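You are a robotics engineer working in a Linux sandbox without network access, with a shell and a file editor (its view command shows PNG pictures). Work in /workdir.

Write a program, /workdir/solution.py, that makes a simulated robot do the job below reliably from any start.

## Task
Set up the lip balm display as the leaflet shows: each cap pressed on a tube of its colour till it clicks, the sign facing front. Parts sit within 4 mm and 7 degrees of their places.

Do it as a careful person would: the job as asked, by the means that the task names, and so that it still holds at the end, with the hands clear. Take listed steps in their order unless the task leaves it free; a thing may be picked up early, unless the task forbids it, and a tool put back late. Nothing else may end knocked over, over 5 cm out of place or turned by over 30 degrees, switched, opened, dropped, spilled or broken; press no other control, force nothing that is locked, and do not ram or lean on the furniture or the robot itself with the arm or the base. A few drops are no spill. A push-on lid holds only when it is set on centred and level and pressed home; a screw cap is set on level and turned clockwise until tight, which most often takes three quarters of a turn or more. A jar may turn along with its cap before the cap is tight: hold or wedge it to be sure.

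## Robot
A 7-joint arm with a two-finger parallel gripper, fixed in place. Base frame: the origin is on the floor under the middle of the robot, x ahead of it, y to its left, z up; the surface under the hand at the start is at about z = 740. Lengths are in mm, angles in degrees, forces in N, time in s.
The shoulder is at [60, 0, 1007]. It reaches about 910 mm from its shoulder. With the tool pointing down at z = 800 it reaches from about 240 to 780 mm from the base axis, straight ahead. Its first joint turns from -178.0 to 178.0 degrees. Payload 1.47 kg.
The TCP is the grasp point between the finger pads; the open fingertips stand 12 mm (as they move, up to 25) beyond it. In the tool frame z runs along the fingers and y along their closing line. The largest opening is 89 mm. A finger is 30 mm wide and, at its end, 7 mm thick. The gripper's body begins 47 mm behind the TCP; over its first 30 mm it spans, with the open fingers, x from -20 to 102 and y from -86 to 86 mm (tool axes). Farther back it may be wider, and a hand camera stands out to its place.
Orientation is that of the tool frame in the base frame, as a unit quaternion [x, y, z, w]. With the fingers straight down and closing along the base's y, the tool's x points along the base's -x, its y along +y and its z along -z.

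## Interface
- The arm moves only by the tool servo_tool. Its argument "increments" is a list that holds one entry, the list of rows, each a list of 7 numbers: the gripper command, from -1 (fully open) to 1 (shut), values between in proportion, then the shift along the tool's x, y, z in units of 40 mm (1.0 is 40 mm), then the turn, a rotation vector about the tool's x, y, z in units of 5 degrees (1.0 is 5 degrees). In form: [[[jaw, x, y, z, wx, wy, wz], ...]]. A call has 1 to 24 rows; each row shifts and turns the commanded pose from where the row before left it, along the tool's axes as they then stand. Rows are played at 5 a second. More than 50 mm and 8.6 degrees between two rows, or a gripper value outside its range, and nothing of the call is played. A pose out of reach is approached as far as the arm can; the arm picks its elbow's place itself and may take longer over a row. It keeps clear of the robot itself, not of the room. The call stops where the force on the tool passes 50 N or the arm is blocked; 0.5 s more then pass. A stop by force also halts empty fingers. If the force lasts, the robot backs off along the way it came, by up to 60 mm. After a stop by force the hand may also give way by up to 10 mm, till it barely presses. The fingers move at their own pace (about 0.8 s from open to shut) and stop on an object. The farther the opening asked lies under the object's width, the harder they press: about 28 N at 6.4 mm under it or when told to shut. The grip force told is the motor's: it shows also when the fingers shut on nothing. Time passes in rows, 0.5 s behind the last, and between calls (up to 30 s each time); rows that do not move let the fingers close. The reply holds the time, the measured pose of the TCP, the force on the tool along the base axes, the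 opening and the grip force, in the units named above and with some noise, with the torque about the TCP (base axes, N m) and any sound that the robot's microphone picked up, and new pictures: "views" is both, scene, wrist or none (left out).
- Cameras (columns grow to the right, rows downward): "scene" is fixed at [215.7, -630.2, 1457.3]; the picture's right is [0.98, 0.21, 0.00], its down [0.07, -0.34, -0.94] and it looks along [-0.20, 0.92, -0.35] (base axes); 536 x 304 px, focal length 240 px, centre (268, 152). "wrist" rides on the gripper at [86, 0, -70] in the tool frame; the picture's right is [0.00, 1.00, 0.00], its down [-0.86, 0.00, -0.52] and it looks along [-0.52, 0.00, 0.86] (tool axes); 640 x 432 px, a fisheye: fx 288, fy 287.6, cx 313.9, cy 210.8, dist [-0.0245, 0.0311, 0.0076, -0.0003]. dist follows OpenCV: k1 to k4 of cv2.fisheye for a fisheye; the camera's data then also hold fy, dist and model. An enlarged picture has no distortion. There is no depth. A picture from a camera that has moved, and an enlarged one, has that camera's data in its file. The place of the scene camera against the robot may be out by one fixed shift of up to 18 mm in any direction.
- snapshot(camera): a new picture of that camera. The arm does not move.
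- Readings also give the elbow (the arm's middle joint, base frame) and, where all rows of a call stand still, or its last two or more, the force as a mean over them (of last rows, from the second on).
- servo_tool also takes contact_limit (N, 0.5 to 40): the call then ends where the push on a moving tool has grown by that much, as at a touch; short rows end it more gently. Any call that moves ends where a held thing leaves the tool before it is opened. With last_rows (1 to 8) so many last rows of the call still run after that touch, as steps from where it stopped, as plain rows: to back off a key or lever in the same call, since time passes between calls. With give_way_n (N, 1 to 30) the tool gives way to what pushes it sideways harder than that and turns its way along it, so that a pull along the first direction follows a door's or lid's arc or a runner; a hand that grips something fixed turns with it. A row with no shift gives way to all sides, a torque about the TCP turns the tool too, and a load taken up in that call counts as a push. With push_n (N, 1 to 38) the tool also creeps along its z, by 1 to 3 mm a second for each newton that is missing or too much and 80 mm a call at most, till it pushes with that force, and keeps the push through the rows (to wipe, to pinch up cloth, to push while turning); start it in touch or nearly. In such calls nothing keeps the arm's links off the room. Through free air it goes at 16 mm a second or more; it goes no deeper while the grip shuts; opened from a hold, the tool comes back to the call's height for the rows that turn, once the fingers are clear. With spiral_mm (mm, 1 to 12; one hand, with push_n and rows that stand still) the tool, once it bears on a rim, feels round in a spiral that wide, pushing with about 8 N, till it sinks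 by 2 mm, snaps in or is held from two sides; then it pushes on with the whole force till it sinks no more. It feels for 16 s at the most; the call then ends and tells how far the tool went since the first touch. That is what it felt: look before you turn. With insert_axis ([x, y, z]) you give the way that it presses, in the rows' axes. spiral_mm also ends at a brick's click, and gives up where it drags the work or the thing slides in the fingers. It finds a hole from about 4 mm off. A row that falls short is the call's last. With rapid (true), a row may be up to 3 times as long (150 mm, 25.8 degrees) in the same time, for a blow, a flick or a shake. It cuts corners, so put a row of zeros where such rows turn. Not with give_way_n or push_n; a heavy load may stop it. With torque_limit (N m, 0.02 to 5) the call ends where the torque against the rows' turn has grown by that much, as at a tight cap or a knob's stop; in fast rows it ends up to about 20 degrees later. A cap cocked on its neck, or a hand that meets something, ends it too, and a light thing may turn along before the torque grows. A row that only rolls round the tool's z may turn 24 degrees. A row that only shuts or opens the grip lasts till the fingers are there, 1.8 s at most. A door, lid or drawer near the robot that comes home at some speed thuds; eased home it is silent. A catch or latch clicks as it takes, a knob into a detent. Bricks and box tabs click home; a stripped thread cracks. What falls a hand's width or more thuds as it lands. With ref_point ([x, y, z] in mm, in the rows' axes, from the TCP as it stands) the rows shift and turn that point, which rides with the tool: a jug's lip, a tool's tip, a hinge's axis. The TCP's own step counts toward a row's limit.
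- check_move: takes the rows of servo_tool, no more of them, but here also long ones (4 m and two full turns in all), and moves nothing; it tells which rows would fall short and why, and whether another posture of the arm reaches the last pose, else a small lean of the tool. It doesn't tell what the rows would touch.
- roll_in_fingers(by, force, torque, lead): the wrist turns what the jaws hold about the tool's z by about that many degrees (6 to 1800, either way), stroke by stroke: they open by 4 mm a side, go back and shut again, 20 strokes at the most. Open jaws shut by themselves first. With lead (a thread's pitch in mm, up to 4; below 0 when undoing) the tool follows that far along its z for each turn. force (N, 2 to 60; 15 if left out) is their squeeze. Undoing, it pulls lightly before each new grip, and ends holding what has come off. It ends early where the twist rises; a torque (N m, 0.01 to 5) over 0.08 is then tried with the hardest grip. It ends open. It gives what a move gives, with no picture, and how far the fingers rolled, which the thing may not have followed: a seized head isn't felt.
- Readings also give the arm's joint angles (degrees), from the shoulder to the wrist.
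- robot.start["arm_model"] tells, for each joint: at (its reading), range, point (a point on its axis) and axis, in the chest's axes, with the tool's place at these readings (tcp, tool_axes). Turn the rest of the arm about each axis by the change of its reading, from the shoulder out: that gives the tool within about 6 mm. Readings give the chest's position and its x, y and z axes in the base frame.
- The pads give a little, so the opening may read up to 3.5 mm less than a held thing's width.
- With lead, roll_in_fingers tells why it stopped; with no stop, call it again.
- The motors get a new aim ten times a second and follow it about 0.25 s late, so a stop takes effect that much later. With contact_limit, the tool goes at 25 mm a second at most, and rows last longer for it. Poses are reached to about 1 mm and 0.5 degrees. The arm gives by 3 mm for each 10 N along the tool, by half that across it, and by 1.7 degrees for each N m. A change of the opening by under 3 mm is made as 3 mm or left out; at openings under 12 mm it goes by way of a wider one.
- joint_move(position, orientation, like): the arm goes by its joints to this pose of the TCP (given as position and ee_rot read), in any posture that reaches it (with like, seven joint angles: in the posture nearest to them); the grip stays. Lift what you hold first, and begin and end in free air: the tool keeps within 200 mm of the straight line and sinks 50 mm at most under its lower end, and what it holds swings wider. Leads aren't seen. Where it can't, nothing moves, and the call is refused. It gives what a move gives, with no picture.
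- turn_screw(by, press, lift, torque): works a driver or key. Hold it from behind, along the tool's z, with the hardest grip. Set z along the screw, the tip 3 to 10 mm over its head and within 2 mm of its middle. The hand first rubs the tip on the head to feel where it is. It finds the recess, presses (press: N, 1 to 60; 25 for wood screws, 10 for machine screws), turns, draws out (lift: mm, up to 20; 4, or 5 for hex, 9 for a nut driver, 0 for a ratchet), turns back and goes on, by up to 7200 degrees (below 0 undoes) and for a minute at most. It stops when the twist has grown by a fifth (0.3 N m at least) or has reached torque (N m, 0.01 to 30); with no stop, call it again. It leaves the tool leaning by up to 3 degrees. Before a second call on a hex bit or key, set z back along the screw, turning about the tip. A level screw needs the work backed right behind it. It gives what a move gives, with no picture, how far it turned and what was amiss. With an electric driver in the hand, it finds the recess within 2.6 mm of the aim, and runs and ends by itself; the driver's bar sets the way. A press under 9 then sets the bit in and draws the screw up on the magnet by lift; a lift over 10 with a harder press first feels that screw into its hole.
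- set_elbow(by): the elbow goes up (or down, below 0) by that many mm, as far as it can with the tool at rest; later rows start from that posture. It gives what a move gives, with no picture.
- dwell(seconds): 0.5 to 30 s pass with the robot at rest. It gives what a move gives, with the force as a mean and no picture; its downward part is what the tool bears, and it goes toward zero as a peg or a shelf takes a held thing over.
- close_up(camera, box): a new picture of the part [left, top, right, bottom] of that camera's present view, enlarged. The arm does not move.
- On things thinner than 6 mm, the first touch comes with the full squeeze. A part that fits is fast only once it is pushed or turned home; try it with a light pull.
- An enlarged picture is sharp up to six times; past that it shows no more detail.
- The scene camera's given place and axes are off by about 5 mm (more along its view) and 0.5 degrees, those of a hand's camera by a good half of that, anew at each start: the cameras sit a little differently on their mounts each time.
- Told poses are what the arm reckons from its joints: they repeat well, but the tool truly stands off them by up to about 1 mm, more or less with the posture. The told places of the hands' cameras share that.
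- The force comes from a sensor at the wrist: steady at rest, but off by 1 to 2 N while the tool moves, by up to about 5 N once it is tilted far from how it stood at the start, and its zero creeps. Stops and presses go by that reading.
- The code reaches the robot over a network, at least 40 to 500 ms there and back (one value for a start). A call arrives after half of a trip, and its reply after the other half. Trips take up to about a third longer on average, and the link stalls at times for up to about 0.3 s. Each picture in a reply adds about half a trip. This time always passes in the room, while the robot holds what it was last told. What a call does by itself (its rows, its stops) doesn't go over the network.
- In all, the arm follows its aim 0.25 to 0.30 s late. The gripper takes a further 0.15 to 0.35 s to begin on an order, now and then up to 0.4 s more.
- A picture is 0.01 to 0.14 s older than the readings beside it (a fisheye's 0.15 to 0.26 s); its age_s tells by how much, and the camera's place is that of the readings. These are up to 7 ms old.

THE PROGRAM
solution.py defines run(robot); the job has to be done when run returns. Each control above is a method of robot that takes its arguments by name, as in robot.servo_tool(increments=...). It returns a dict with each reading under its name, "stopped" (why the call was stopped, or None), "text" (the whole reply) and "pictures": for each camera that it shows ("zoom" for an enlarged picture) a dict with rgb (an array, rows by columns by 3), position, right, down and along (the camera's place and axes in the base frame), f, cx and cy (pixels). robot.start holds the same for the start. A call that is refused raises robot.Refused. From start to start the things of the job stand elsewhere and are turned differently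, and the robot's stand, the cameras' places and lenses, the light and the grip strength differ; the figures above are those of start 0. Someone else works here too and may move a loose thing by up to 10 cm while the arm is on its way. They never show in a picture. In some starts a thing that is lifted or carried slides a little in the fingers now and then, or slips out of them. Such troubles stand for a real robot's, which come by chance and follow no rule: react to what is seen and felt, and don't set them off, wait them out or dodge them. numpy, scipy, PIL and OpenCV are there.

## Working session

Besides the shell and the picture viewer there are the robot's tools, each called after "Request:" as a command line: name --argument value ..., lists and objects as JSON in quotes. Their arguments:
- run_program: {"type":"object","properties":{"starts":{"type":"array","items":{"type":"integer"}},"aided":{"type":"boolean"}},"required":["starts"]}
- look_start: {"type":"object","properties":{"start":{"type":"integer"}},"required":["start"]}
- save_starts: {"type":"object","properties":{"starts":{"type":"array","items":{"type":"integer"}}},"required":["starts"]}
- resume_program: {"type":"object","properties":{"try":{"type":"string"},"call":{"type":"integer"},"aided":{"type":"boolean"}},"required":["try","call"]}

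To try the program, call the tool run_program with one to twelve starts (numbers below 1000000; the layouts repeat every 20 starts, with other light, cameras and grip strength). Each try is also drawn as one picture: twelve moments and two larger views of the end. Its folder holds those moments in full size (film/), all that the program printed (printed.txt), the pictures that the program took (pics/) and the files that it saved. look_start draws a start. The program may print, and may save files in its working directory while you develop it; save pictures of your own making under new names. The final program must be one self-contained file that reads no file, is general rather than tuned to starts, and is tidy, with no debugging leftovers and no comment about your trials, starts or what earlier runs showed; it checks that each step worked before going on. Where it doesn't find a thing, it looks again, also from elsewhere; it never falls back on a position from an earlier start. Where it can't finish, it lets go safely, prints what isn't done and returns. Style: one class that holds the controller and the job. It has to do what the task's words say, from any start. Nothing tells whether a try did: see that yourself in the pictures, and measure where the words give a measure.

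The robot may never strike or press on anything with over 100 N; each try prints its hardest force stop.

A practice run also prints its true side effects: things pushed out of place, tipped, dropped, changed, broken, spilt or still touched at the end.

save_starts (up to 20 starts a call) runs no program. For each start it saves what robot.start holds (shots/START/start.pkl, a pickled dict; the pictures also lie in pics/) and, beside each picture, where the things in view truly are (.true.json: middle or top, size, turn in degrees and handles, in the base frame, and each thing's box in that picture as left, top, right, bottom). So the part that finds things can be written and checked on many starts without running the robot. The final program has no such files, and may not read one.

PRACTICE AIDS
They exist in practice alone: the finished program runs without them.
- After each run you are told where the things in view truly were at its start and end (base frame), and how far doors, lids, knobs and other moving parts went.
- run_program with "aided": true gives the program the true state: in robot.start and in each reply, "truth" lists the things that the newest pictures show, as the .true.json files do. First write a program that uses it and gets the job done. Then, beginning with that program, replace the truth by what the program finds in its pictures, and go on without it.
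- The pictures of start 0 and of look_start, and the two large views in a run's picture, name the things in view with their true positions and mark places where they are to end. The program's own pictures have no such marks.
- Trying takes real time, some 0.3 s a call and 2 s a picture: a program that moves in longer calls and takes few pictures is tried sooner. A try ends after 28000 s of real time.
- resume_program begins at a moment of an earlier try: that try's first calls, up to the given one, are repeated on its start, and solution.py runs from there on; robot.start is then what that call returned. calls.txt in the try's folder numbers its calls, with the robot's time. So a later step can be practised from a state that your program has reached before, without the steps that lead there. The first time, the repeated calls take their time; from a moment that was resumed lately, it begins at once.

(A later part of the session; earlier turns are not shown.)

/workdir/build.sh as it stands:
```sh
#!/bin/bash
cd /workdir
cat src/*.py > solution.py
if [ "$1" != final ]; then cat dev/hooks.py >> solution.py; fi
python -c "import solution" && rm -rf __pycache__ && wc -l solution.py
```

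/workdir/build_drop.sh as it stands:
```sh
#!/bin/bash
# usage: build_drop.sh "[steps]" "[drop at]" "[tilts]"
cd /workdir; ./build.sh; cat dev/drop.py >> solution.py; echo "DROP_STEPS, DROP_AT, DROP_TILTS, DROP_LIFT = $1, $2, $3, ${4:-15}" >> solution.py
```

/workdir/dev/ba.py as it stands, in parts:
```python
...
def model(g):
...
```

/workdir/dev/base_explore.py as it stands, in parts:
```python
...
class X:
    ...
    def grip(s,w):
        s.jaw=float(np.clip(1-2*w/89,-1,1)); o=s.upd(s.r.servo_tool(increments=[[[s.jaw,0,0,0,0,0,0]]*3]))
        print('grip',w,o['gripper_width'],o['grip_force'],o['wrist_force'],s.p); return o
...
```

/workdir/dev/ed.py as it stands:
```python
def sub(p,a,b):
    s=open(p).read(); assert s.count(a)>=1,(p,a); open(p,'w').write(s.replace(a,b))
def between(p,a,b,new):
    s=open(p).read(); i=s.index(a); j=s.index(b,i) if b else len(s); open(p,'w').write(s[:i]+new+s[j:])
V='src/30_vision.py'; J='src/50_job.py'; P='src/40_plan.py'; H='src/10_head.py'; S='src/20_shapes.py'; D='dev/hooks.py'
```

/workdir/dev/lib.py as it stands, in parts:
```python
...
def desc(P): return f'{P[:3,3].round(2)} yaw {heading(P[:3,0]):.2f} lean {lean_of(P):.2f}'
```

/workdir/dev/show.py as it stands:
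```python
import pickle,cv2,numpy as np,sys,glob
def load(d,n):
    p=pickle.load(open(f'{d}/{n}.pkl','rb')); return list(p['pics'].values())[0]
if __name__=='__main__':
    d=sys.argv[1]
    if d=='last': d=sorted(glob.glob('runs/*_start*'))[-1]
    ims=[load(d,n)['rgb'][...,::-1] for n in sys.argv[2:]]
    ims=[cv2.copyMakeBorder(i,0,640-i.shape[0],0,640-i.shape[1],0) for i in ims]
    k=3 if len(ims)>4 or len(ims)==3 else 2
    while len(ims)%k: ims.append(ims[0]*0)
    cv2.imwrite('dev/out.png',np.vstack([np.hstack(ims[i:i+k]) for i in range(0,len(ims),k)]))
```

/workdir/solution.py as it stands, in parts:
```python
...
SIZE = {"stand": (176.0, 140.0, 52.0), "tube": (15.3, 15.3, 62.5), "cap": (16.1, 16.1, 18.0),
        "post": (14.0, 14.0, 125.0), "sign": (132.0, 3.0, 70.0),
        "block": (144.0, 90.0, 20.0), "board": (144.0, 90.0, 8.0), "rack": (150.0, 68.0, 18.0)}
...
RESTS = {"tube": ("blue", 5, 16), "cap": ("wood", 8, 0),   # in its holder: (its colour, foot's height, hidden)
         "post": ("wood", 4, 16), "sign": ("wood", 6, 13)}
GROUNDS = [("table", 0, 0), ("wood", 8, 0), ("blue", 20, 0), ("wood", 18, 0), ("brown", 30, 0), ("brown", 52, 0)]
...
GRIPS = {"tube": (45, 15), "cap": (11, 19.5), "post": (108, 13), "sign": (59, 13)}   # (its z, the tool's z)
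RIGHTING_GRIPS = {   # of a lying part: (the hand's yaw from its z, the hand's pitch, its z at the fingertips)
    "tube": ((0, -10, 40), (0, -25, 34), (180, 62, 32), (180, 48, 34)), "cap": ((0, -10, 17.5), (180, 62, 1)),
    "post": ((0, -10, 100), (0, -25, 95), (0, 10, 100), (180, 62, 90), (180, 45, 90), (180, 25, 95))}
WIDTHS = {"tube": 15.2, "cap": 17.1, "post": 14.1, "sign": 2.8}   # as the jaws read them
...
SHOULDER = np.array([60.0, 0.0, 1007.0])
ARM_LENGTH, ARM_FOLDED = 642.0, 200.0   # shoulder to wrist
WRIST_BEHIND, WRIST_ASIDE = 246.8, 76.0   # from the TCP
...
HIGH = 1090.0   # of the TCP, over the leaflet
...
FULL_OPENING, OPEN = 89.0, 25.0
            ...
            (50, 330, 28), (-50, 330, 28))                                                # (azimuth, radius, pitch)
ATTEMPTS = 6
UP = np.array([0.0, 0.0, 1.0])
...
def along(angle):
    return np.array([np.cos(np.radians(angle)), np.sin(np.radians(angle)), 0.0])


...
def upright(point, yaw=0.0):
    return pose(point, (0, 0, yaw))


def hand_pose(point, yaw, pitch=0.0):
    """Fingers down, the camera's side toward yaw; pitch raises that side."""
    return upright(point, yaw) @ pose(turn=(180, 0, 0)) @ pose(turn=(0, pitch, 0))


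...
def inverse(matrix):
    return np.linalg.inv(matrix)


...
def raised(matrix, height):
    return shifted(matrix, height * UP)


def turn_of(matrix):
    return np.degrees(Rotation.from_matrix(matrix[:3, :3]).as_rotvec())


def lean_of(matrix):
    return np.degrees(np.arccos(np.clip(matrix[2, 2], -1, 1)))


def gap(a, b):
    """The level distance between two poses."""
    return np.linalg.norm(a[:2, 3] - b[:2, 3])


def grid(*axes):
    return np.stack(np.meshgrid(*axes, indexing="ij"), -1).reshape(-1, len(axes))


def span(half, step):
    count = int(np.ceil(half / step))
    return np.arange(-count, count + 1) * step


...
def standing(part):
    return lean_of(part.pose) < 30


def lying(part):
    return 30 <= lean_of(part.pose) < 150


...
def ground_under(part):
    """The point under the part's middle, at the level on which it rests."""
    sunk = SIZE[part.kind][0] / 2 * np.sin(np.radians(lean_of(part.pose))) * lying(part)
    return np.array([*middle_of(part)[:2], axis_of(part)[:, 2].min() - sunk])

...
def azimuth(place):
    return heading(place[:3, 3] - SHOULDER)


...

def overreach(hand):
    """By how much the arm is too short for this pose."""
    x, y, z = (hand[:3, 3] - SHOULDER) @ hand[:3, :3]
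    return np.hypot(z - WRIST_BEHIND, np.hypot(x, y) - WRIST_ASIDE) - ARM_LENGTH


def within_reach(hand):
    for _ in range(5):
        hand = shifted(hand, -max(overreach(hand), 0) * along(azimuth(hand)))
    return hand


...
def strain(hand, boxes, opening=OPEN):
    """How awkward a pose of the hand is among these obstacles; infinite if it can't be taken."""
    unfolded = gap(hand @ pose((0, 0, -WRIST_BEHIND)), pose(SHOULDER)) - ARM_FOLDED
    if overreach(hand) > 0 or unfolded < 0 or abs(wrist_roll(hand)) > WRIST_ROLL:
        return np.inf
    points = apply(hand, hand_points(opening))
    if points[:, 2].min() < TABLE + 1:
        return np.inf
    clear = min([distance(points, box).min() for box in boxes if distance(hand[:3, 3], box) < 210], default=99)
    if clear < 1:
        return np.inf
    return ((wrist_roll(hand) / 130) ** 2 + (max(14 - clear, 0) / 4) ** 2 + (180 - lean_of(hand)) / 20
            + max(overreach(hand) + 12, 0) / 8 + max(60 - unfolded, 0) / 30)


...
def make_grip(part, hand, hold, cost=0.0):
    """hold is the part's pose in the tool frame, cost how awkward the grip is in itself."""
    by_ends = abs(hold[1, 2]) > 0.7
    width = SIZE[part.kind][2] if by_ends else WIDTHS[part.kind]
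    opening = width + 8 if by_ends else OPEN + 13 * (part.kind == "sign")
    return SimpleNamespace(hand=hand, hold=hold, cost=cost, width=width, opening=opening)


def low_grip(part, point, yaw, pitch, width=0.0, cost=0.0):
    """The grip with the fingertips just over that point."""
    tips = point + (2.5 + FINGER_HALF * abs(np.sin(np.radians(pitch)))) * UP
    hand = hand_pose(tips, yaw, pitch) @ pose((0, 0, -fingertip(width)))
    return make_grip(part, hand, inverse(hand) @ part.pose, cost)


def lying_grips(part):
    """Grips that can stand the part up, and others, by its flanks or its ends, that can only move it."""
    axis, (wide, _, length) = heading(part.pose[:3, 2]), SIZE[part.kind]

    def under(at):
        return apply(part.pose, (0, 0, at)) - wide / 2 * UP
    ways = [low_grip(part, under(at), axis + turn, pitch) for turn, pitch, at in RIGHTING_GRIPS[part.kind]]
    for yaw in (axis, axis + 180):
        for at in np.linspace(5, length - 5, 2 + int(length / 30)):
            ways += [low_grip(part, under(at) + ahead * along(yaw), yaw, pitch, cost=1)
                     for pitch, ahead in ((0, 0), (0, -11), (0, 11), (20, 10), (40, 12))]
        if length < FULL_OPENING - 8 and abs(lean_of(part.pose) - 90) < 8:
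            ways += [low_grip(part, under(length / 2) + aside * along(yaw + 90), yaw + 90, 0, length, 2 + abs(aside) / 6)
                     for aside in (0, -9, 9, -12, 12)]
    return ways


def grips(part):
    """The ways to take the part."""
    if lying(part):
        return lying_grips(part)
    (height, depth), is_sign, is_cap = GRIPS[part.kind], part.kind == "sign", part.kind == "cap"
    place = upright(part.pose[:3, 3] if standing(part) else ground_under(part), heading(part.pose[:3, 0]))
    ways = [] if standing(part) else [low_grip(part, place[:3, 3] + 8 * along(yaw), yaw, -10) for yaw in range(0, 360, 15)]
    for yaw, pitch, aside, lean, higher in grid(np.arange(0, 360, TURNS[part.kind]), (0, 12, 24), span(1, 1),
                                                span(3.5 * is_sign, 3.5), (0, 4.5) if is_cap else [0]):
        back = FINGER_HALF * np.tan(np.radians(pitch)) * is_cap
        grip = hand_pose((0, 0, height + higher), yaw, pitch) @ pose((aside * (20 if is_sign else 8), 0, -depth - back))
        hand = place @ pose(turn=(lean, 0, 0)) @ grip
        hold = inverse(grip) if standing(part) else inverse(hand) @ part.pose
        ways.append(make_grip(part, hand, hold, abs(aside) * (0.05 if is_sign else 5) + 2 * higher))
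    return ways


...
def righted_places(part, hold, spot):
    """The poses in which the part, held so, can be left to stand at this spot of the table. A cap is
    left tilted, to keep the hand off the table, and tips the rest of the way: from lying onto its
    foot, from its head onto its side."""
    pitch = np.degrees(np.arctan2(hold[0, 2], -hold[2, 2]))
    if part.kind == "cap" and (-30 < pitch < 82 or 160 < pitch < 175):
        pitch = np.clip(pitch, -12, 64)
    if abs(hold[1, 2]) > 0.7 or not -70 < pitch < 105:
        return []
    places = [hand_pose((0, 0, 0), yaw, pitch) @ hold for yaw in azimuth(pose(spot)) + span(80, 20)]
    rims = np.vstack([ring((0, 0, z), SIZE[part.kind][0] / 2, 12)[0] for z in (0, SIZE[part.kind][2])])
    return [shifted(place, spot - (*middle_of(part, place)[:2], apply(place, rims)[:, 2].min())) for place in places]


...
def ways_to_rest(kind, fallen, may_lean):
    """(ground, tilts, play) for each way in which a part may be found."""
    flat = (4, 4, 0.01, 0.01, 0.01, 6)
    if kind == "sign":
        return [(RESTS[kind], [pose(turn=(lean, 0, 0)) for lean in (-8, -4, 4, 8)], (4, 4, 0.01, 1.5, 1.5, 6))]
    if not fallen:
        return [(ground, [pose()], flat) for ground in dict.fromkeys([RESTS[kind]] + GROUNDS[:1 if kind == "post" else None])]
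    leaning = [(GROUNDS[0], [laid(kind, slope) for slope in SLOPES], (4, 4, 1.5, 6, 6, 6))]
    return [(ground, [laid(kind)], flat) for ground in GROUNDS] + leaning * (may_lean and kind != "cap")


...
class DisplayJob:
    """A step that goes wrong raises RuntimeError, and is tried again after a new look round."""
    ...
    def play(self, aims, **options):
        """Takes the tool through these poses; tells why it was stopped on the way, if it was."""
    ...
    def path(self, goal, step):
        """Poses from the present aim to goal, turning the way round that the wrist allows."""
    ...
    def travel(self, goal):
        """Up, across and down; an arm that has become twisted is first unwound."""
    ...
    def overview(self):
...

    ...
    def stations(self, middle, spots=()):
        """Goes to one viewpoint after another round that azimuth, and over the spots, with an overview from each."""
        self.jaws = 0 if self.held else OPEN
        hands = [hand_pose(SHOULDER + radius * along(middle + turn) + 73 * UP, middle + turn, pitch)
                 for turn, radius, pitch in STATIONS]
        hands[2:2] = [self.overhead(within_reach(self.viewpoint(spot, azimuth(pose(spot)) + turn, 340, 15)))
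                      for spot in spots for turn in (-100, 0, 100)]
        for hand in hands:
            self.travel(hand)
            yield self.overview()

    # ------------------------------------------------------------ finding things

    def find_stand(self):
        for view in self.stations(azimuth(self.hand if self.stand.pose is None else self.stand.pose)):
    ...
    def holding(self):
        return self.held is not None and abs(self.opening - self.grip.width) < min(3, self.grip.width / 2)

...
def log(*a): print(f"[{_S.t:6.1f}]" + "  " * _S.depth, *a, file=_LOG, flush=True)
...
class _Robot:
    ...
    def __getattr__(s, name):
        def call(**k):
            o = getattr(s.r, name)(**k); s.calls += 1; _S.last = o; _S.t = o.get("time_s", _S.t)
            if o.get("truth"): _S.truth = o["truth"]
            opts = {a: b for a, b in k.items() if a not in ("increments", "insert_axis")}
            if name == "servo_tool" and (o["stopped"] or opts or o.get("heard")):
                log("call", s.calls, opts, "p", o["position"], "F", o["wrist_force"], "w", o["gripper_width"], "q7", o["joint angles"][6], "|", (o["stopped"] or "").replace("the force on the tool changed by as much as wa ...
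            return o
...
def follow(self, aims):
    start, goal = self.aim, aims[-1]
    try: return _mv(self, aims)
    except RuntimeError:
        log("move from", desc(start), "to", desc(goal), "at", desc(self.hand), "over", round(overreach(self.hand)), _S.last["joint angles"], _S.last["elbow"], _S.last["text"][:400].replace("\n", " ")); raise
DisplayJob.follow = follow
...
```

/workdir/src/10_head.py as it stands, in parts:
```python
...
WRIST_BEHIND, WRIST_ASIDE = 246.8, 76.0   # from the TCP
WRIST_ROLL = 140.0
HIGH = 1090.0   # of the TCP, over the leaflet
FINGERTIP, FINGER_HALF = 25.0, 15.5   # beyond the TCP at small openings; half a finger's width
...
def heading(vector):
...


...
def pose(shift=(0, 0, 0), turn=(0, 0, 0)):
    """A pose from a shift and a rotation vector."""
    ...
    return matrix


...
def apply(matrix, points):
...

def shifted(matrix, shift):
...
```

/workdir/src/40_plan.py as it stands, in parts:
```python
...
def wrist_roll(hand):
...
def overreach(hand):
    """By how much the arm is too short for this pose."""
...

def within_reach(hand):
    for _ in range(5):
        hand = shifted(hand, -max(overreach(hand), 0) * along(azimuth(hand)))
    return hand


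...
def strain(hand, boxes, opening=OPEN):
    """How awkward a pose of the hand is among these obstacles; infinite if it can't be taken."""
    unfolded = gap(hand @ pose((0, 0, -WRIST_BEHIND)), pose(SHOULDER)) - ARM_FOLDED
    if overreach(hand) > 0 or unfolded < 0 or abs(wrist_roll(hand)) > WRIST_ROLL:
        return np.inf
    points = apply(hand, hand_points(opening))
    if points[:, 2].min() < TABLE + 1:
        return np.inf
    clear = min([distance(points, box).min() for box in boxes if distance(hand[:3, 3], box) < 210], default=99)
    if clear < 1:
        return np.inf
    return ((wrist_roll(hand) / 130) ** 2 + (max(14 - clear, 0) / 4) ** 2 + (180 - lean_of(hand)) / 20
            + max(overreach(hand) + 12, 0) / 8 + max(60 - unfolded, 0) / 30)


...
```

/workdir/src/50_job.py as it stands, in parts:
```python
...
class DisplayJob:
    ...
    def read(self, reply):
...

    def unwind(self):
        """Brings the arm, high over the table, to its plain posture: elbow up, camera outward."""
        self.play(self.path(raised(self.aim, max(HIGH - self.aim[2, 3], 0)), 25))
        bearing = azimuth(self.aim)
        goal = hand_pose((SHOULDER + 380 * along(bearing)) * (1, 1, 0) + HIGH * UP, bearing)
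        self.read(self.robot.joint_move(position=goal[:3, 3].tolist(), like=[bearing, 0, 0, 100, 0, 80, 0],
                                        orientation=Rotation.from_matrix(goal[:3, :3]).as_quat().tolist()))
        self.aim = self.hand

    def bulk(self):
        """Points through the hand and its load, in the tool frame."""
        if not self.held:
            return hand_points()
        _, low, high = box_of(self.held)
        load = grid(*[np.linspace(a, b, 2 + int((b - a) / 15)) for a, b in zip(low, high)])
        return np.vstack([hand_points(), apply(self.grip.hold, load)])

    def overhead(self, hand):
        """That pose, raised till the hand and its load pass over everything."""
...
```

View /workdir/runs/030_start65/film.png

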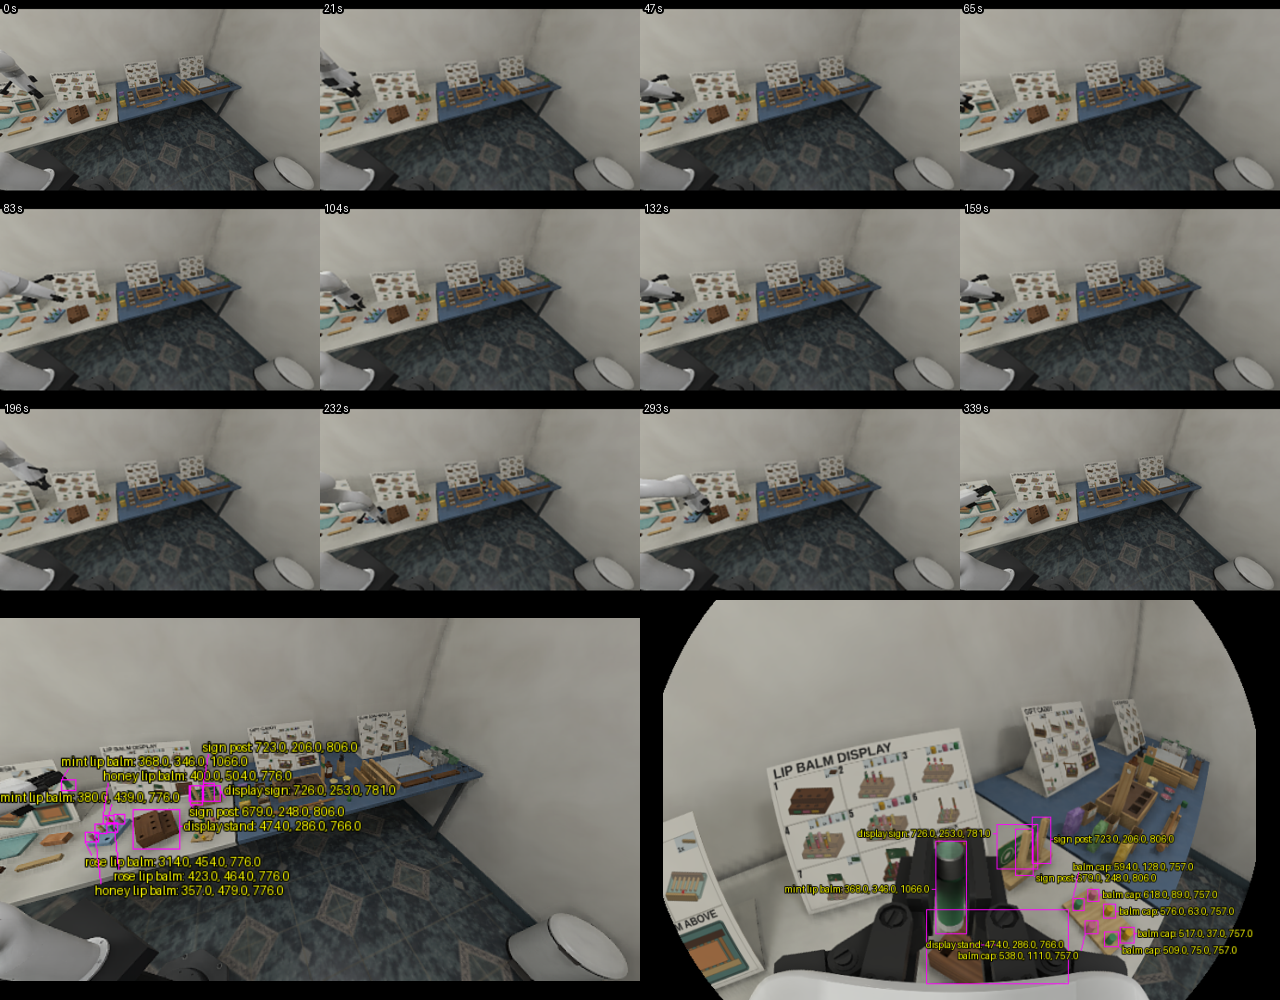

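```bash
cd /workdir && python - <<'E'
import pickle,pprint
s=pickle.load(open('shots/0/start.pkl','rb'))
pprint.pprint(s['arm_model'],width=200)
E
cat dev/geo.py | head -40
```

```text
{'at': [46.97, 2.34, 0.34, 99.93, 0.02, 77.72, -132.66],
 'axis': [[0.0, 0.0, 1.0], [-0.731, 0.6824, 0.0], [0.0279, 0.0298, 0.9992], [-0.735, 0.6781, 0.0002], [0.6625, 0.7183, -0.2125], [-0.735, 0.6781, 0.0005], [-0.0003, 0.0005, -1.0]],
 'point': [[60.0, 0.0, 0.0], [60.0, 0.0, 0.0], [68.2, 8.7, 292.8], [103.7, 47.3, 290.6], [341.8, 305.4, 293.6], [341.8, 305.4, 293.6], [393.3, 361.3, 196.6]],
 'range': [[-175.0, 175.0], [-116.0, 118.0], [-175.0, 175.0], [-3.0, 181.0], [-175.0, 175.0], [-95.0, 178.0], [-175.0, 175.0]],
 'slides': [False, False, False, False, False, False, False],
 'tcp': [393.3, 361.4, 46.8],
 'tool_axes': [[-1.0, 0.0006, 0.0003], [0.0006, 1.0, 0.0005], [-0.0003, 0.0005, -1.0]]}
import pickle,numpy as np,sys
sys.path.insert(0,'dev')
from show import load
def ray(p,u,v):
    d=(u-p['cx'])/p['f']*p['right']+(v-p['cy'])/p['f']*p['down']+p['along']; return d
def hit(p,u,v,z):
    d=ray(p,u,v); return p['position']+d*(z-p['position'][2])/d[2]
if __name__=='__main__':
    d='runs/005_start0'
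    p=load(d,'stand'); print({k:v for k,v in p.items() if k!='rgb'})
    a=np.radians(-143); M=np.array([[np.cos(a),np.sin(a)],[-np.sin(a),np.cos(a)]])
    def L(u,v,z): return (M@(hit(p,u,v,z)[:2]-[365,326])).round(1)
    for n,u,v in [('c',114.5,54),('c',387.5,52),('c',388.5,573.5),('c',117.5,575.5),('sq',151.5,90),('sq',196,133.5),('sq',154,495),('sq',197.5,538),('h',317,179.5),('h',317.5,313.5),('h',318,447),('hl',291.5,313.5),('hr',343.5,313.5)]:
        print(n,L(u,v,792))
    for z in (768,770,772):
        print(z,[L(u,v,z) for u,v in [(513,73),(514.5,552),(446,190),(446.5,313),(447,436),(423,313),(470,313)]])
    T=pickle.load(open(d+'/posts3.pkl','rb'))['truth']
    for t in (T if isinstance(T,list) else T['things']): print(t)
```

```bash
cd /workdir && cat src/*.py > solution.py && cat >> solution.py <<'E'

def run(robot):
    job = DisplayJob(robot)
    print(robot.start["text"][:900])
    job.jaws = 0
    goal = raised(job.aim, -45)
    def rows(aims):
        out, at = [], job.aim
        for aim in aims:
            c, at = inverse(at) @ aim, aim
            out.append([1, *c[:3, 3] / 40, *turn_of(c) / 5])
        return [np.array(out).tolist()]
    r = robot.check_move(increments=rows([raised(job.aim, -15), raised(job.aim, -30), goal])); print(r)
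    r = robot.check_move(increments=rows([raised(job.aim, 15), raised(job.aim, 130)])); print(r)
    job.play(job.path(raised(job.aim, 250), 25)); print(job.joints, job.hand.round(2))
    b = azimuth(job.aim)
    goal = hand_pose((SHOULDER + 380 * along(b)) * (1, 1, 0) + HIGH * UP, b)
    p = job.path(goal, 25); print(len(p))
    print(robot.check_move(increments=rows(p)))
    print(job.play(p), job.joints)
E
```

```text
(no output)
```

Request:
resume_program --try "030_start65" --call 155 --aided true

```text
start 65: the program ran to its end; ended at 317 s after 6 calls; force stops 0; side effects: balm tube is still touched; picture: runs/031_start65/film.png
truly, at the start (base frame, mm): display stand middle [474.0, 286.0, 766.0], turned 64.0 degrees; mint lip balm middle [380.0, 439.0, 776.0], turned -120.0 degrees; rose lip balm middle [314.0, 454.0, 776.0], turned -95.0 degrees; honey lip balm middle [400.0, 504.0, 776.0], turned -70.0 degrees; mint lip balm middle [337.0, 414.0, 776.0], turned -45.0 degrees; rose lip balm middle [423.0, 464.0, 776.0], turned -20.0 degrees; honey lip balm middle [357.0, 479.0, 776.0], turned 5.0 degrees; sign post middle [679.0, 248.0, 806.0], turned -44.0 degrees; sign post middle [723.0, 206.0, 806.0], turned -134.0 degrees; display sign middle [726.0, 253.0, 781.0], turned -44.0 degrees; balm cap middle [509.0, 75.0, 757.0], turned 122.0 degrees; balm cap middle [618.0, 89.0, 757.0], turned 122.0 degrees; balm cap middle [576.0, 63.0, 757.0], turned 122.0 degrees; balm cap middle [594.0, 128.0, 757.0], turned 122.0 degrees; balm cap middle [538.0, 111.0, 757.0], turned -65.0 degrees; balm cap middle [517.0, 37.0, 757.0], turned 142.0 degrees
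truly, at the end (base frame, mm): display stand middle [474.0, 286.0, 766.0], turned 64.0 degrees; mint lip balm middle [380.0, 439.0, 776.0], turned -120.0 degrees; rose lip balm middle [314.0, 454.0, 776.0], turned -95.0 degrees; honey lip balm middle [400.0, 504.0, 776.0], turned -70.0 degrees; mint lip balm middle [288.0, 272.0, 1069.0], turned 140.0 degrees; rose lip balm middle [423.0, 464.0, 776.0], turned -20.0 degrees; honey lip balm middle [357.0, 479.0, 776.0], turned 5.0 degrees; sign post middle [679.0, 248.0, 806.0], turned -44.0 degrees; sign post middle [723.0, 206.0, 806.0], turned -134.0 degrees; display sign middle [726.0, 253.0, 781.0], turned -44.0 degrees; balm cap middle [509.0, 75.0, 757.0], turned 122.0 degrees; balm cap middle [618.0, 89.0, 757.0], turned 122.0 degrees; balm cap middle [576.0, 63.0, 757.0], turned 122.0 degrees; balm cap middle [594.0, 128.0, 757.0], turned 122.0 degrees; balm cap middle [538.0, 111.0, 757.0], turned -65.0 degrees; balm cap middle [517.0, 37.0, 757.0], turned 142.0 degrees
.0000e+00  0.0000e+00  1.0849e+03]
 [ 0.0000e+00  0.0000e+00  0.0000e+00  1.0000e+00]]
18
{'stopped': None, 'text': 'every row is in reach', 'every row is in reach': '', 'truth': [{'name': 'display stand', 'centre': [474.0, 286.0, 766.0], 'size': [176.0, 140.0, 52.0], 'yaw': 64.0, 'tilt': 0, 'foot_top_z': [740.0, 792.0]}, {'name': 'mint lip balm', 'centre': [380.0, 439.0, 776.0], 'size': [15.0, 15.0, 62.0], 'yaw': -120.0, 'tilt': 0, 'foot_top_z': [745.0, 807.0]}, {'name': 'rose lip balm', 'centre': [314.0, 454.0, 776.0], 'size': [15.0, 15.0, 62.0], 'yaw': -95.0, 'tilt': 0, 'foot_top_z': [745.0, 807.0]}, {'name': 'honey lip balm', 'centre': [400.0, 504.0, 776.0], 'size': [15.0, 15.0, 62.0], 'yaw': -70.0, 'tilt': 0, 'foot_top_z': [745.0, 807.0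]}, {'name': 'mint lip balm', 'centre': [368.0, 346.0, 1060.0], 'size': [15.0, 15.0, 62.0], 'yaw': 89.0, 'tilt': 0, 'foot_top_z': [1029.0, 1091.0]}, {'name': 'rose lip balm', 'centre': [423.0, 464.0, 776.0], 'size': [15.0, 15.0, 62.0], 'yaw': -20.0, 'tilt': 0, 'foot_top_z': [745.0, 807.0]}, {'name': 'honey lip balm', 'centre': [357.0, 479.0, 776.0], 'size': [15.0, 15.0, 62.0], 'yaw': 5.0, 'tilt': 0, 'foot_top_z': [745.0, 807.0]}, {'name': 'sign post', 'centre': [679.0, 248.0, 806.0], 'size': [14.0, 14.0, 125.0], 'yaw': -44.0, 'tilt': 0, 'foot_top_z': [744.0, 869.0]}, {'name': 'sign post', 'centre': [723.0, 206.0, 806.0], 'size': [14.0, 14.0, 125.0], 'yaw': -134.0, 'tilt': 0, 'foot_top_z': [744.0, 869.0]}, {'name': 'display sign', 'centre': [726.0, 253.0, 781.0], 'size': [132.0, 3.0, 70.0], 'yaw': -44.0, 'tilt': 4, 'foot_top_z': [746.0, 816.0]}, {'name': 'balm cap', 'centre': [509.0, 75.0, 757.0], 'size': [17.0, 17.0, 18.0], 'yaw': 122.0, 'tilt': 0, 'foot_top_z': [748.0, 766.0]}, {'name': 'balm cap', 'centre': [618.0, 89.0, 757.0], 'size': [17.0, 17.0, 18.0], 'yaw': 122.0, 'tilt': 0, 'foot_top_z': [748.0, 766.0]}, {'name': 'balm cap', 'centre': [576.0, 63.0, 757.0], 'size': [17.0, 17.0, 18.0], 'yaw': 122.0, 'tilt': 0, 'foot_top_z': [748.0, 766.0]}, {'name': 'balm cap', 'centre': [594.0, 128.0, 757.0], 'size': [17.0, 17.0, 18.0], 'yaw': 122.0, 'tilt': 0, 'foot_top_z': [748.0, 766.0]}, {'name': 'balm cap', 'centre': [538.0, 111.0, 757.0], 'size': [17.0, 17.0, 18.0], 'yaw': -65.0, 'tilt': 0, 'foot_top_z': [748.0, 766.0]}, {'name': 'balm cap', 'centre': [517.0, 37.0, 757.0], 'size': [17.0, 17.0, 18.0], 'yaw': 142.0, 'tilt': 0, 'foot_top_z': [748.0, 766.0]}], 'pictures': {}}
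 [174.9, -33.6, -90.1, 85.7, 146.2, -93.6, -147.3]
```

```bash
cd /workdir && cut -c1-700 runs/031_start65/printed.txt | head -24
```

```text
time_s: 307.7
position: [348.6, 343.5, 835.2]
ee_rot: [0.705, 0.053, 0.705, -0.053]
wrist_force: [-0.3, 1.2, -1.4]
moment: [0.01, -0.23, -0.16]
gripper_width: 15.1
grip_force: 28.2
joint angles: [104.4, 62.7, -19.0, 131.3, 83.0, -74.4, 14.1]
elbow: [5.9, 278.0, 1097.1]
out of reach, approached as far as the arm can: row 1 (row 1: the arm would meet the robot's body; short by 5.0 mm and 0.0 degrees)
joints allow a turn about the tool's z of: [160.0, -110.0]
chest position: [0.1, 0.1, 1007.1]
chest axes: [[1.0, 0.0, 0.0], [0.0, 1.0, 0.0], [0.0, 0.0, 1.0]]
{'stopped': None, 'text': "would fall short: row 1, 2, 3 (row 1: the arm would meet the robot's body; short by 15.0 mm and 0.0 degrees; another posture of the arm reaches the last pose)", 'would fall short': "row 1, 2, 3 (row 1: the arm would meet the robot's body; short by 15.0 mm and 0.0 degrees; another posture of the arm reaches the last pose)", 'truth': [{'name': 'display stand', 'centre': [474.0, 286.0, 766.0], 'size': [176.0, 140.0, 52.0], 'yaw': 64.0, 'tilt': 0, 'foot_top_z': [740.0, 792.0]}, {'name': 'mint lip balm', 'centre': [380.0, 439.0, 776.0], 'size': [15.0, 15.0, 62.0], 'yaw': -120.0, 'tilt': 0, 'foot_top_z': [745.0, 807.0]}, {'name': 'rose lip balm', 'centre': [314.0, 454.0,
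{'stopped': None, 'text': 'every row is in reach', 'every row is in reach': '', 'truth': [{'name': 'display stand', 'centre': [474.0, 286.0, 766.0], 'size': [176.0, 140.0, 52.0], 'yaw': 64.0, 'tilt': 0, 'foot_top_z': [740.0, 792.0]}, {'name': 'mint lip balm', 'centre': [380.0, 439.0, 776.0], 'size': [15.0, 15.0, 62.0], 'yaw': -120.0, 'tilt': 0, 'foot_top_z': [745.0, 807.0]}, {'name': 'rose lip balm', 'centre': [314.0, 454.0, 776.0], 'size': [15.0, 15.0, 62.0], 'yaw': -95.0, 'tilt': 0, 'foot_top_z': [745.0, 807.0]}, {'name': 'honey lip balm', 'centre': [400.0, 504.0, 776.0], 'size': [15.0, 15.0, 62.0], 'yaw': -70.0, 'tilt': 0, 'foot_top_z': [745.0, 807.0]}, {'name': 'mint lip balm', 'centre':
[111.8, 13.8, -29.2, 140.0, 79.3, -77.2, -25.9] [[ 0.0000e+00  1.5000e-01  9.9000e-01  3.4750e+02]
 [-0.0000e+00 -9.9000e-01  1.5000e-01  3.4350e+02]
 [ 1.0000e+00 -0.0000e+00  0.0000e+00  1.0849e+03]
 [ 0.0000e+00  0.0000e+00  0.0000e+00  1.0000e+00]]
18
{'stopped': None, 'text': 'every row is in reach', 'every row is in reach': '', 'truth': [{'name': 'display stand', 'centre': [474.0, 286.0, 766.0], 'size': [176.0, 140.0, 52.0], 'yaw': 64.0, 'tilt': 0, 'foot_top_z': [740.0, 792.0]}, {'name': 'mint lip balm', 'centre': [380.0, 439.0, 776.0], 'size': [15.0, 15.0, 62.0], 'yaw': -120.0, 'tilt': 0, 'foot_top_z': [745.0, 807.0]}, {'name': 'rose lip balm', 'centre': [314.0, 454.0, 776.0], 'size': [15.0, 15.0, 62.0], 'yaw': -95.0, 'tilt': 0, 'foot_top_z': [745.0, 807.0]}, {'name': 'honey lip balm', 'centre': [400.0, 504.0, 776.0], 'size': [15.0, 15.0, 62.0], 'yaw': -70.0, 'tilt': 0, 'foot_top_z': [745.0, 807.0]}, {'name': 'mint lip balm', 'centre':
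 [174.9, -33.6, -90.1, 85.7, 146.2, -93.6, -147.3]
```

```bash
cd /workdir && cat src/*.py > solution.py && cat >> solution.py <<'E'

def run(robot):
    job = DisplayJob(robot)
    job.jaws = 0
    job.play(job.path(raised(job.aim, 255), 25)); print(job.joints)
    b = azimuth(job.aim)
    for bearing, radius, z, pitch in [(b, r, z, p) for z in (1090, 1030, 1200) for r, p in ((380, 0), (480, 0), (560, 30), (600,60))] + [(job.joints[0], r, 1090, 0) for r in (380, 480)]:
        goal = hand_pose((SHOULDER + radius * along(bearing)) * (1, 1, 0) + z * UP, bearing, pitch)
        try:
            r = robot.joint_move(position=goal[:3, 3].tolist(), like=[bearing, 0, 0, 100, 0, 80, 0], orientation=Rotation.from_matrix(goal[:3, :3]).as_quat().tolist())
            print("ok", round(bearing), radius, z, pitch, r["joint angles"]); break
        except robot.Refused as e:
            print("no", round(bearing), radius, z, pitch, e)
E
grep -n -B3 -A3 "> get_clear" runs/030_start67/log.txt | sed -n 14,60p | cut -c1-200
```

```text
303-[ 260.7] > do_step honey tube of the back row  call 140
304-[ 260.7]   > find_stand call 140
--
1016-[ 588.6]     DROPPED cap [ 375.1 -257.7  847. ] yaw 44.7 lean 0.2
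1017-[ 588.6]     !! dropped on purpose
1018-[ 588.6]   !! dropped on purpose
1019:[ 588.6] > get_clear call 284
1020-[ 592.3]   > unwind call 286
1021-[ 596.6] > do_step mint cap of the back row  call 288
1022-[ 596.6]   > find_stand call 288
--
1615-[ 802.9]   > pick cap  call 369
1616-[ 802.9]     grip [ 302. -263.  770.] roll 93 pitch 0*0 open 25.0 cost 0.0 strain 0.5
1617-[ 802.9]     > unwind call 369
1618:[ 816.8] > get_clear call 370
1619-[ 820.1]   > unwind call 372
1620:[ 821.2] > get_clear call 373
1621-[ 824.4]   > unwind call 375
1622-[ 828.2] > do_step mint cap of the back row  call 377
1623-[ 828.2]   > find_stand call 377
--
2219-[1167.5]     DROPPED cap [ 452.9 -252.8  855.9] yaw 46.6 lean 0.3
2220-[1167.5]     !! dropped on purpose
2221-[1167.5]   !! dropped on purpose
2222:[1167.5] > get_clear call 522
2223-[1171.0]   > unwind call 524
2224-[1175.1] > do_step honey cap of the back row  call 526
2225-[1175.1]   > find_stand call 526
--
2653-[1355.3]     move from [ 370.3   46.8 1152.4] yaw -6.3 lean 166.6 to [ 373.8  102.  1080. ] yaw 18.0 lean 152.0 at [ 371.4   65.7 1129.1] yaw 0.9 lean 164.9 over -251 [-75.4, -65.3, 34.2, 123.7, 
2654-[1355.3]     !! a move fell short (stopped in row 4: the arm was blocked (arm near the robot's body); the commanded pose is now the measured one)
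2655-[1355.3]   !! a move fell short (stopped in row 4: the arm was blocked (arm near the robot's body); the commanded pose is now the measured one)
2656:[1355.3] > get_clear call 601
2657-[1358.0]   > unwind call 603
2658-[1364.7] > do_step honey cap of the back row  call 605
2659-[1364.7]   > find_stand call 605
```

Request:
resume_program --try "030_start65" --call 155

```text
start 65: the program ran to its end; ended at 317 s after 10 calls; force stops 0; side effects: balm tube is still touched; picture: runs/032_start65/film.png
truly, at the start (base frame, mm): display stand middle [474.0, 286.0, 766.0], turned 64.0 degrees; mint lip balm middle [380.0, 439.0, 776.0], turned -120.0 degrees; rose lip balm middle [314.0, 454.0, 776.0], turned -95.0 degrees; honey lip balm middle [400.0, 504.0, 776.0], turned -70.0 degrees; mint lip balm middle [337.0, 414.0, 776.0], turned -45.0 degrees; rose lip balm middle [423.0, 464.0, 776.0], turned -20.0 degrees; honey lip balm middle [357.0, 479.0, 776.0], turned 5.0 degrees; sign post middle [679.0, 248.0, 806.0], turned -44.0 degrees; sign post middle [723.0, 206.0, 806.0], turned -134.0 degrees; display sign middle [726.0, 253.0, 781.0], turned -44.0 degrees; balm cap middle [509.0, 75.0, 757.0], turned 122.0 degrees; balm cap middle [618.0, 89.0, 757.0], turned 122.0 degrees; balm cap middle [576.0, 63.0, 757.0], turned 122.0 degrees; balm cap middle [594.0, 128.0, 757.0], turned 122.0 degrees; balm cap middle [538.0, 111.0, 757.0], turned -65.0 degrees; balm cap middle [517.0, 37.0, 757.0], turned 142.0 degrees
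truly, at the end (base frame, mm): display stand middle [474.0, 286.0, 766.0], turned 64.0 degrees; mint lip balm middle [380.0, 439.0, 776.0], turned -120.0 degrees; rose lip balm middle [314.0, 454.0, 776.0], turned -95.0 degrees; honey lip balm middle [400.0, 504.0, 776.0], turned -70.0 degrees; mint lip balm middle [449.0, 463.0, 999.0], turned 132.0 degrees; rose lip balm middle [423.0, 464.0, 776.0], turned -20.0 degrees; honey lip balm middle [357.0, 479.0, 776.0], turned 5.0 degrees; sign post middle [679.0, 248.0, 806.0], turned -44.0 degrees; sign post middle [723.0, 206.0, 806.0], turned -134.0 degrees; display sign middle [726.0, 253.0, 781.0], turned -44.0 degrees; balm cap middle [618.0, 89.0, 757.0], turned 122.0 degrees; balm cap middle [576.0, 63.0, 757.0], turned 122.0 degrees; balm cap middle [594.0, 128.0, 757.0], turned 122.0 degrees; pouring block middle [369.0, 459.0, 750.0], turned -60.0 degrees; leaflet middle [692.0, 541.0, 873.0], turned -54.0 degrees; oat soap middle [247.0, 622.0, 753.0], turned -53.0 degrees
[111.7, 12.8, -29.1, 139.7, 79.3, -77.4, -27.1]
no 50 380 1090 0 it found no way there; nothing moved
no 50 480 1090 0 it found no way there; nothing moved
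no 50 560 1090 30 it found no way there; nothing moved
no 50 600 1090 60 it found no way there; nothing moved
no 50 380 1030 0 it found no way there; nothing moved
no 50 480 1030 0 it found no way there; nothing moved
no 50 560 1030 30 it found no way there; nothing moved
ok 50 600 1030 60 [56.0, 2.8, -6.1, 136.7, -0.5, -19.4, 0.8]
```

```bash
cd /workdir && python - <<'E'
exec(open('dev/ed.py').read())
sub(H,'''WRIST_ROLL = 140.0
''','''UPPER_ARM, FOREARM, FOREARM_DROOP = 297.5, 351.0, 12.7
WRIST_ROLL = 140.0
PLAIN_JOINTS = (-18.0, 0.0, 114.0, 0.0, 84.0, 0.0)   # but for the first: elbow up, fingers down, camera outward
''')
sub(P,'''def within_reach(hand):''','''def wrist_bend(hand):
    """How far the hand points under the forearm's line, as a sine; the wrist flips where this turns negative."""
    wrist = apply(hand, (0, 0, -WRIST_BEHIND)) - SHOULDER
    out, up = np.hypot(*wrist[:2]) - WRIST_ASIDE, wrist[2]
    reach = np.hypot(out, up)
    fold = np.arccos(np.clip((FOREARM ** 2 + reach ** 2 - UPPER_ARM ** 2) / (2 * FOREARM * reach), -1, 1))
    slope = np.arctan2(up, out) - fold - np.radians(FOREARM_DROOP)
    return hand[:3, 2] @ (np.sin(slope) * along(heading(wrist)) - np.cos(slope) * UP)


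def arm_pose(model, joints):
    """The hand's pose at these joint angles."""
    hand = pose(model["tcp"])
    hand[:3, :3] = np.transpose(model["tool_axes"])
    for joint, at, axis, point in reversed(list(zip(joints, model["at"], model["axis"], model["point"]))):
        hand = pose(point, (joint - at) * np.array(axis)) @ shifted(hand, -np.array(point))
    return raised(hand, SHOULDER[2])


def within_reach(hand):''')
sub(P,'''    if overreach(hand) > 0 or unfolded < 0 or abs(wrist_roll(hand)) > WRIST_ROLL:
        return np.inf
''','''    bend = wrist_bend(hand)
    if overreach(hand) > 0 or unfolded < 0 or bend < -0.2 or abs(wrist_roll(hand)) > WRIST_ROLL:
        return np.inf
''')
sub(P,"max(60 - unfolded, 0) / 30)","max(60 - unfolded, 0) / 30 + 15 * max(0.15 - bend, 0))")
between(J,"    def unwind(self):","    def bulk(self):",'''    def unwind(self):
        """Brings the arm, high over the table, to its plain posture; in stages where there is no way in one."""
        self.play(self.path(raised(self.aim, max(HIGH - self.aim[2, 3], 0)), 25))
        plain, share = np.array([azimuth(self.aim), *PLAIN_JOINTS]), 1.0
        for _ in range(12):
            joints = self.joints + share * (plain - self.joints)
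            goal = arm_pose(self.robot.start["arm_model"], joints)
            try:
                self.read(self.robot.joint_move(position=[*goal[:2, 3], max(goal[2, 3], HIGH)], like=joints.tolist(),
                                                orientation=Rotation.from_matrix(goal[:3, :3]).as_quat().tolist()))
                self.aim = self.hand
                if share == 1:
                    return
                share = 1.0
            except self.robot.Refused:
                share *= 0.6

''')
E
cat > /tmp/t.py <<'E'
exec(open('/workdir/dev/lib.py').read())
m=pickle.load(open('shots/0/start.pkl','rb'))['arm_model']
for q in ([0,*PLAIN_JOINTS],[104.4, 62.7, -19.0, 131.3, 83.0, -74.4, 14.1],[56.0, 2.8, -6.1, 136.7, -0.5, -19.4, 0.8],m['at']):
    h=arm_pose(m,q); print(desc(h), wrist_bend(h), np.sin(np.radians(q[5]))*np.cos(np.radians(q[4])))
for r in (300,400,500,600,700):
  for roll in (0,60,90,120):
    print(r,roll,[round(float(wrist_bend(hand_pose((60+r,0,780),-roll,p))),2) for p in (-60,-30,0,24,48,62,80)])
E
python /tmp/t.py
```

```text
[ 444.04   -0.02 1096.38] yaw -0.00 lean 180.00 0.994672763623525 0.9945218953682733
[348.44 343.84 834.96] yaw -179.65 lean 89.96 -0.2818819946211183 -0.11737998960804712
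[ 445.14  459.74 1029.08] yaw 49.77 lean 120.08 -0.14278635425610742 -0.3321484842055998
[ 393.3  361.4 1053.8] yaw 179.97 lean 180.00 0.9774631192217261 0.9771198170121331
300 0 [0.99, 0.82, 0.42, -0.04, -0.92, -0.82, -0.4]
300 60 [0.81, 0.65, 0.42, 0.22, 0.11, 0.14, 0.25]
300 90 [0.54, 0.45, 0.42, 0.44, 0.5, 0.55, 0.61]
300 120 [0.13, 0.18, 0.42, 0.61, 0.76, 0.81, 0.84]
400 0 [0.99, 0.9, 0.48, -0.08, -0.79, -1.0, -0.8]
400 60 [0.82, 0.72, 0.48, 0.24, 0.07, 0.05, 0.09]
400 90 [0.52, 0.49, 0.48, 0.49, 0.51, 0.53, 0.53]
400 120 [0.05, 0.19, 0.48, 0.68, 0.8, 0.82, 0.78]
500 0 [0.83, 0.97, 0.59, 0.02, -0.66, -0.94, -0.97]
500 60 [0.81, 0.8, 0.59, 0.33, 0.11, 0.03, -0.0]
500 90 [0.53, 0.57, 0.59, 0.58, 0.55, 0.52, 0.46]
500 120 [0.04, 0.27, 0.59, 0.77, 0.83, 0.8, 0.67]
600 0 [0.77, 0.97, 0.73, 0.16, -0.52, -0.84, -1.0]
600 60 [0.69, 0.89, 0.73, 0.46, 0.19, 0.06, -0.05]
600 90 [0.55, 0.68, 0.73, 0.7, 0.61, 0.53, 0.4]
600 120 [0.08, 0.39, 0.73, 0.88, 0.83, 0.67, 0.49]
700 0 [0.76, 0.96, 0.9, 0.35, -0.35, -0.7, -0.95]
700 60 [0.68, 0.91, 0.9, 0.63, 0.31, 0.14, -0.05]
700 90 [0.56, 0.82, 0.9, 0.85, 0.69, 0.53, 0.31]
700 120 [0.16, 0.55, 0.9, 0.94, 0.79, 0.66, 0.46]
```

```bash
cd /workdir && python - <<'E'
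exec(open('dev/ed.py').read())
sub(H,"ARM_LENGTH, ARM_FOLDED = 642.0, 200.0   # shoulder to wrist","ARM_LENGTH, ARM_FOLDED = 642.0, 128.0   # shoulder to wrist")
sub(H,'''"tube": ((0, -10, 40), (0, -25, 34), (180, 62, 32), (180, 48, 34))''','''"tube": ((0, -25, 34), (0, -40, 34), (180, 62, 32), (180, 48, 34))''')
sub(H,'''"post": ((0, -10, 100), (0, -25, 95), (0, 10, 100), (180, 62, 90), (180, 45, 90), (180, 25, 95))''','''"post": ((0, -25, 95), (0, -40, 95), (180, 62, 90), (180, 45, 90), (180, 25, 95))''')
sub(H,"ATTEMPTS = 6","ATTEMPTS = 8")
between(P,"def overreach(hand):","def wrist_bend(",'''def stretch(hand):
    """The distance from shoulder to wrist that this pose asks for."""
    x, y, z = (hand[:3, 3] - SHOULDER) @ hand[:3, :3]
    return np.hypot(z - WRIST_BEHIND, np.hypot(x, y) - WRIST_ASIDE)


''')
sub(P,"hand = shifted(hand, -max(overreach(hand), 0) * along(azimuth(hand)))","hand = shifted(hand, (np.clip(stretch(hand), ARM_FOLDED, ARM_LENGTH) - stretch(hand)) * along(azimuth(hand)))")
sub(P,'''    unfolded = gap(hand @ pose((0, 0, -WRIST_BEHIND)), pose(SHOULDER)) - ARM_FOLDED
    bend = wrist_bend(hand)
    if overreach(hand) > 0 or unfolded < 0 or bend''','''    length, bend = stretch(hand), wrist_bend(hand)
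    if not ARM_FOLDED < length < ARM_LENGTH or bend''')
sub(P,"max(overreach(hand) + 12, 0) / 8 + max(60 - unfolded, 0) / 30","max(length + 12 - ARM_LENGTH, 0) / 8 + max(ARM_FOLDED + 60 - length, 0) / 30")
between(P,"    by_ends = abs(hold[1, 2]) > 0.7","    return SimpleNamespace(hand=hand",'''    endwise = min(abs(hold[1, 2]), 1.0) * lying(part)
    width = endwise * SIZE[part.kind][2] + np.sqrt(1 - endwise ** 2) * WIDTHS[part.kind]
    opening = max(width + 8, OPEN + 13 * (part.kind == "sign"))
''')
between(P,"        if length < FULL_OPENING - 8 and","    return ways",'''        if length < FULL_OPENING - 8 and abs(lean_of(part.pose) - 90) < 8:
            for turn, aside, lift in grid(range(15, 180, 15) if part.kind == "cap" else [90], (0, -9, 9, -12, 12), (0, 6.5)):
                ways.append(low_grip(part, under(length / 2) + aside * along(yaw + turn) + lift * UP, yaw + turn, 0, length,
                                     2 + abs(aside) / 6 + lift + 8 * (turn != 90)))
''')
sub(P,'''    place = upright(part.pose[:3, 3] if standing(part) else ground_under(part), heading(part.pose[:3, 0]))
''','''    place = upright(part.pose[:3, 3] if standing(part) else ground_under(part), heading(part.pose[:3, 0]))
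    if part.kind == "tube":
        place = part.pose
''')
sub(P,'''(0, 12, 24), span(1, 1),
''','''(0, 12, 24), ASIDES[part.kind],
''')
sub(P,"pose((aside * (20 if is_sign else 8), 0, -depth - back))","pose((aside, 0, -depth - back))")
sub(P,"abs(aside) * (0.05 if is_sign else 5) + 2 * higher","(aside / (90 if is_sign else 3.6)) ** 2 + 2 * higher")
sub(H,'''RIGHTING_GRIPS = {''','''ASIDES = {"tube": (0, -8, 8), "cap": (0, -8, 8, -11, 11), "post": (0, -8, 8), "sign": (0, -20, 20)}   # of the fingers
RIGHTING_GRIPS = {''')
sub(P,"if abs(hold[1, 2]) > 0.7 or not -70 < pitch < 105:","if abs(hold[1, 2]) > 0.2 or abs(pitch) > 70:")
sub(P,"azimuth(pose(spot)) + span(80, 20)]","azimuth(pose(spot)) + span(120, 20)]")
sub(J,"return self.held is not None and abs(self.opening - self.grip.width) < min(3, self.grip.width / 2)","return self.held is not None and WIDTHS[self.held.kind] / 2 < self.opening < self.grip.width + 3")
between(J,"    if not fallen:\n        return [(ground","    leaning = [(GROUNDS[0]",'''    if not fallen:
        askew = [(RESTS[kind], [pose(turn=9 * along(a)) for a in range(0, 360, 60)], (4, 4, 0.01, 3, 3, 6))]
        grounds = dict.fromkeys([RESTS[kind]] + GROUNDS[:1 if kind == "post" else None])
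        return [(ground, [pose()], flat) for ground in grounds] + askew * (may_lean and kind == "tube")
''')
sub(J,'''        for hand in hands:
            self.travel(hand)
            yield self.overview()
''','''        for hand in hands:
            try:
                self.travel(hand)
            except RuntimeError:
                self.unwind()
            yield self.overview()
''')
sub(D,'"over", round(overreach(self.hand))','"stretch", round(stretch(self.hand)), "bend", round(wrist_bend(self.hand), 2)')
sub(D,'''            o = getattr(s.r, name)(**k); s.calls''','''            try: o = getattr(s.r, name)(**k)
            except s.Refused as e: log("REFUSED", name, str(e)[:80], _S.last.get("joint angles")); raise
            s.calls''')
E
grep -n overreach src/*.py dev/*.py; ./build_drop.sh "[0,1,2,3,4,5]" "[0,2,3,5]" "[0]"; sed -n '/^def lying_grips/,/^def all_turns/p' solution.py
```

```text
1601 solution.py
def lying_grips(part):
    """Grips that can stand the part up, and others, by its flanks or its ends, that can only move it."""
    axis, (wide, _, length) = heading(part.pose[:3, 2]), SIZE[part.kind]

    def under(at):
        return apply(part.pose, (0, 0, at)) - wide / 2 * UP
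    ways = [low_grip(part, under(at), axis + turn, pitch) for turn, pitch, at in RIGHTING_GRIPS[part.kind]]
    for yaw in (axis, axis + 180):
        for at in np.linspace(5, length - 5, 2 + int(length / 30)):
            ways += [low_grip(part, under(at) + ahead * along(yaw), yaw, pitch, cost=1)
                     for pitch, ahead in ((0, 0), (0, -11), (0, 11), (20, 10), (40, 12))]
        if length < FULL_OPENING - 8 and abs(lean_of(part.pose) - 90) < 8:
            for turn, aside, lift in grid(range(15, 180, 15) if part.kind == "cap" else [90], (0, -9, 9, -12, 12), (0, 6.5)):
                ways.append(low_grip(part, under(length / 2) + aside * along(yaw + turn) + lift * UP, yaw + turn, 0, length,
                                     2 + abs(aside) / 6 + lift + 8 * (turn != 90)))
    return ways


def grips(part):
    """The ways to take the part."""
    if lying(part):
        return lying_grips(part)
    (height, depth), is_sign, is_cap = GRIPS[part.kind], part.kind == "sign", part.kind == "cap"
    place = upright(part.pose[:3, 3] if standing(part) else ground_under(part), heading(part.pose[:3, 0]))
    if part.kind == "tube":
        place = part.pose
    ways = [] if standing(part) else [low_grip(part, place[:3, 3] + 8 * along(yaw), yaw, -10) for yaw in range(0, 360, 15)]
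    for yaw, pitch, aside, lean, higher in grid(np.arange(0, 360, TURNS[part.kind]), (0, 12, 24), ASIDES[part.kind],
                                                span(3.5 * is_sign, 3.5), (0, 4.5) if is_cap else [0]):
        back = FINGER_HALF * np.tan(np.radians(pitch)) * is_cap
        grip = hand_pose((0, 0, height + higher), yaw, pitch) @ pose((aside, 0, -depth - back))
        hand = place @ pose(turn=(lean, 0, 0)) @ grip
        hold = inverse(grip) if standing(part) else inverse(hand) @ part.pose
        ways.append(make_grip(part, hand, hold, (aside / (90 if is_sign else 3.6)) ** 2 + 2 * higher))
    return ways


def all_turns(kind, place):
```

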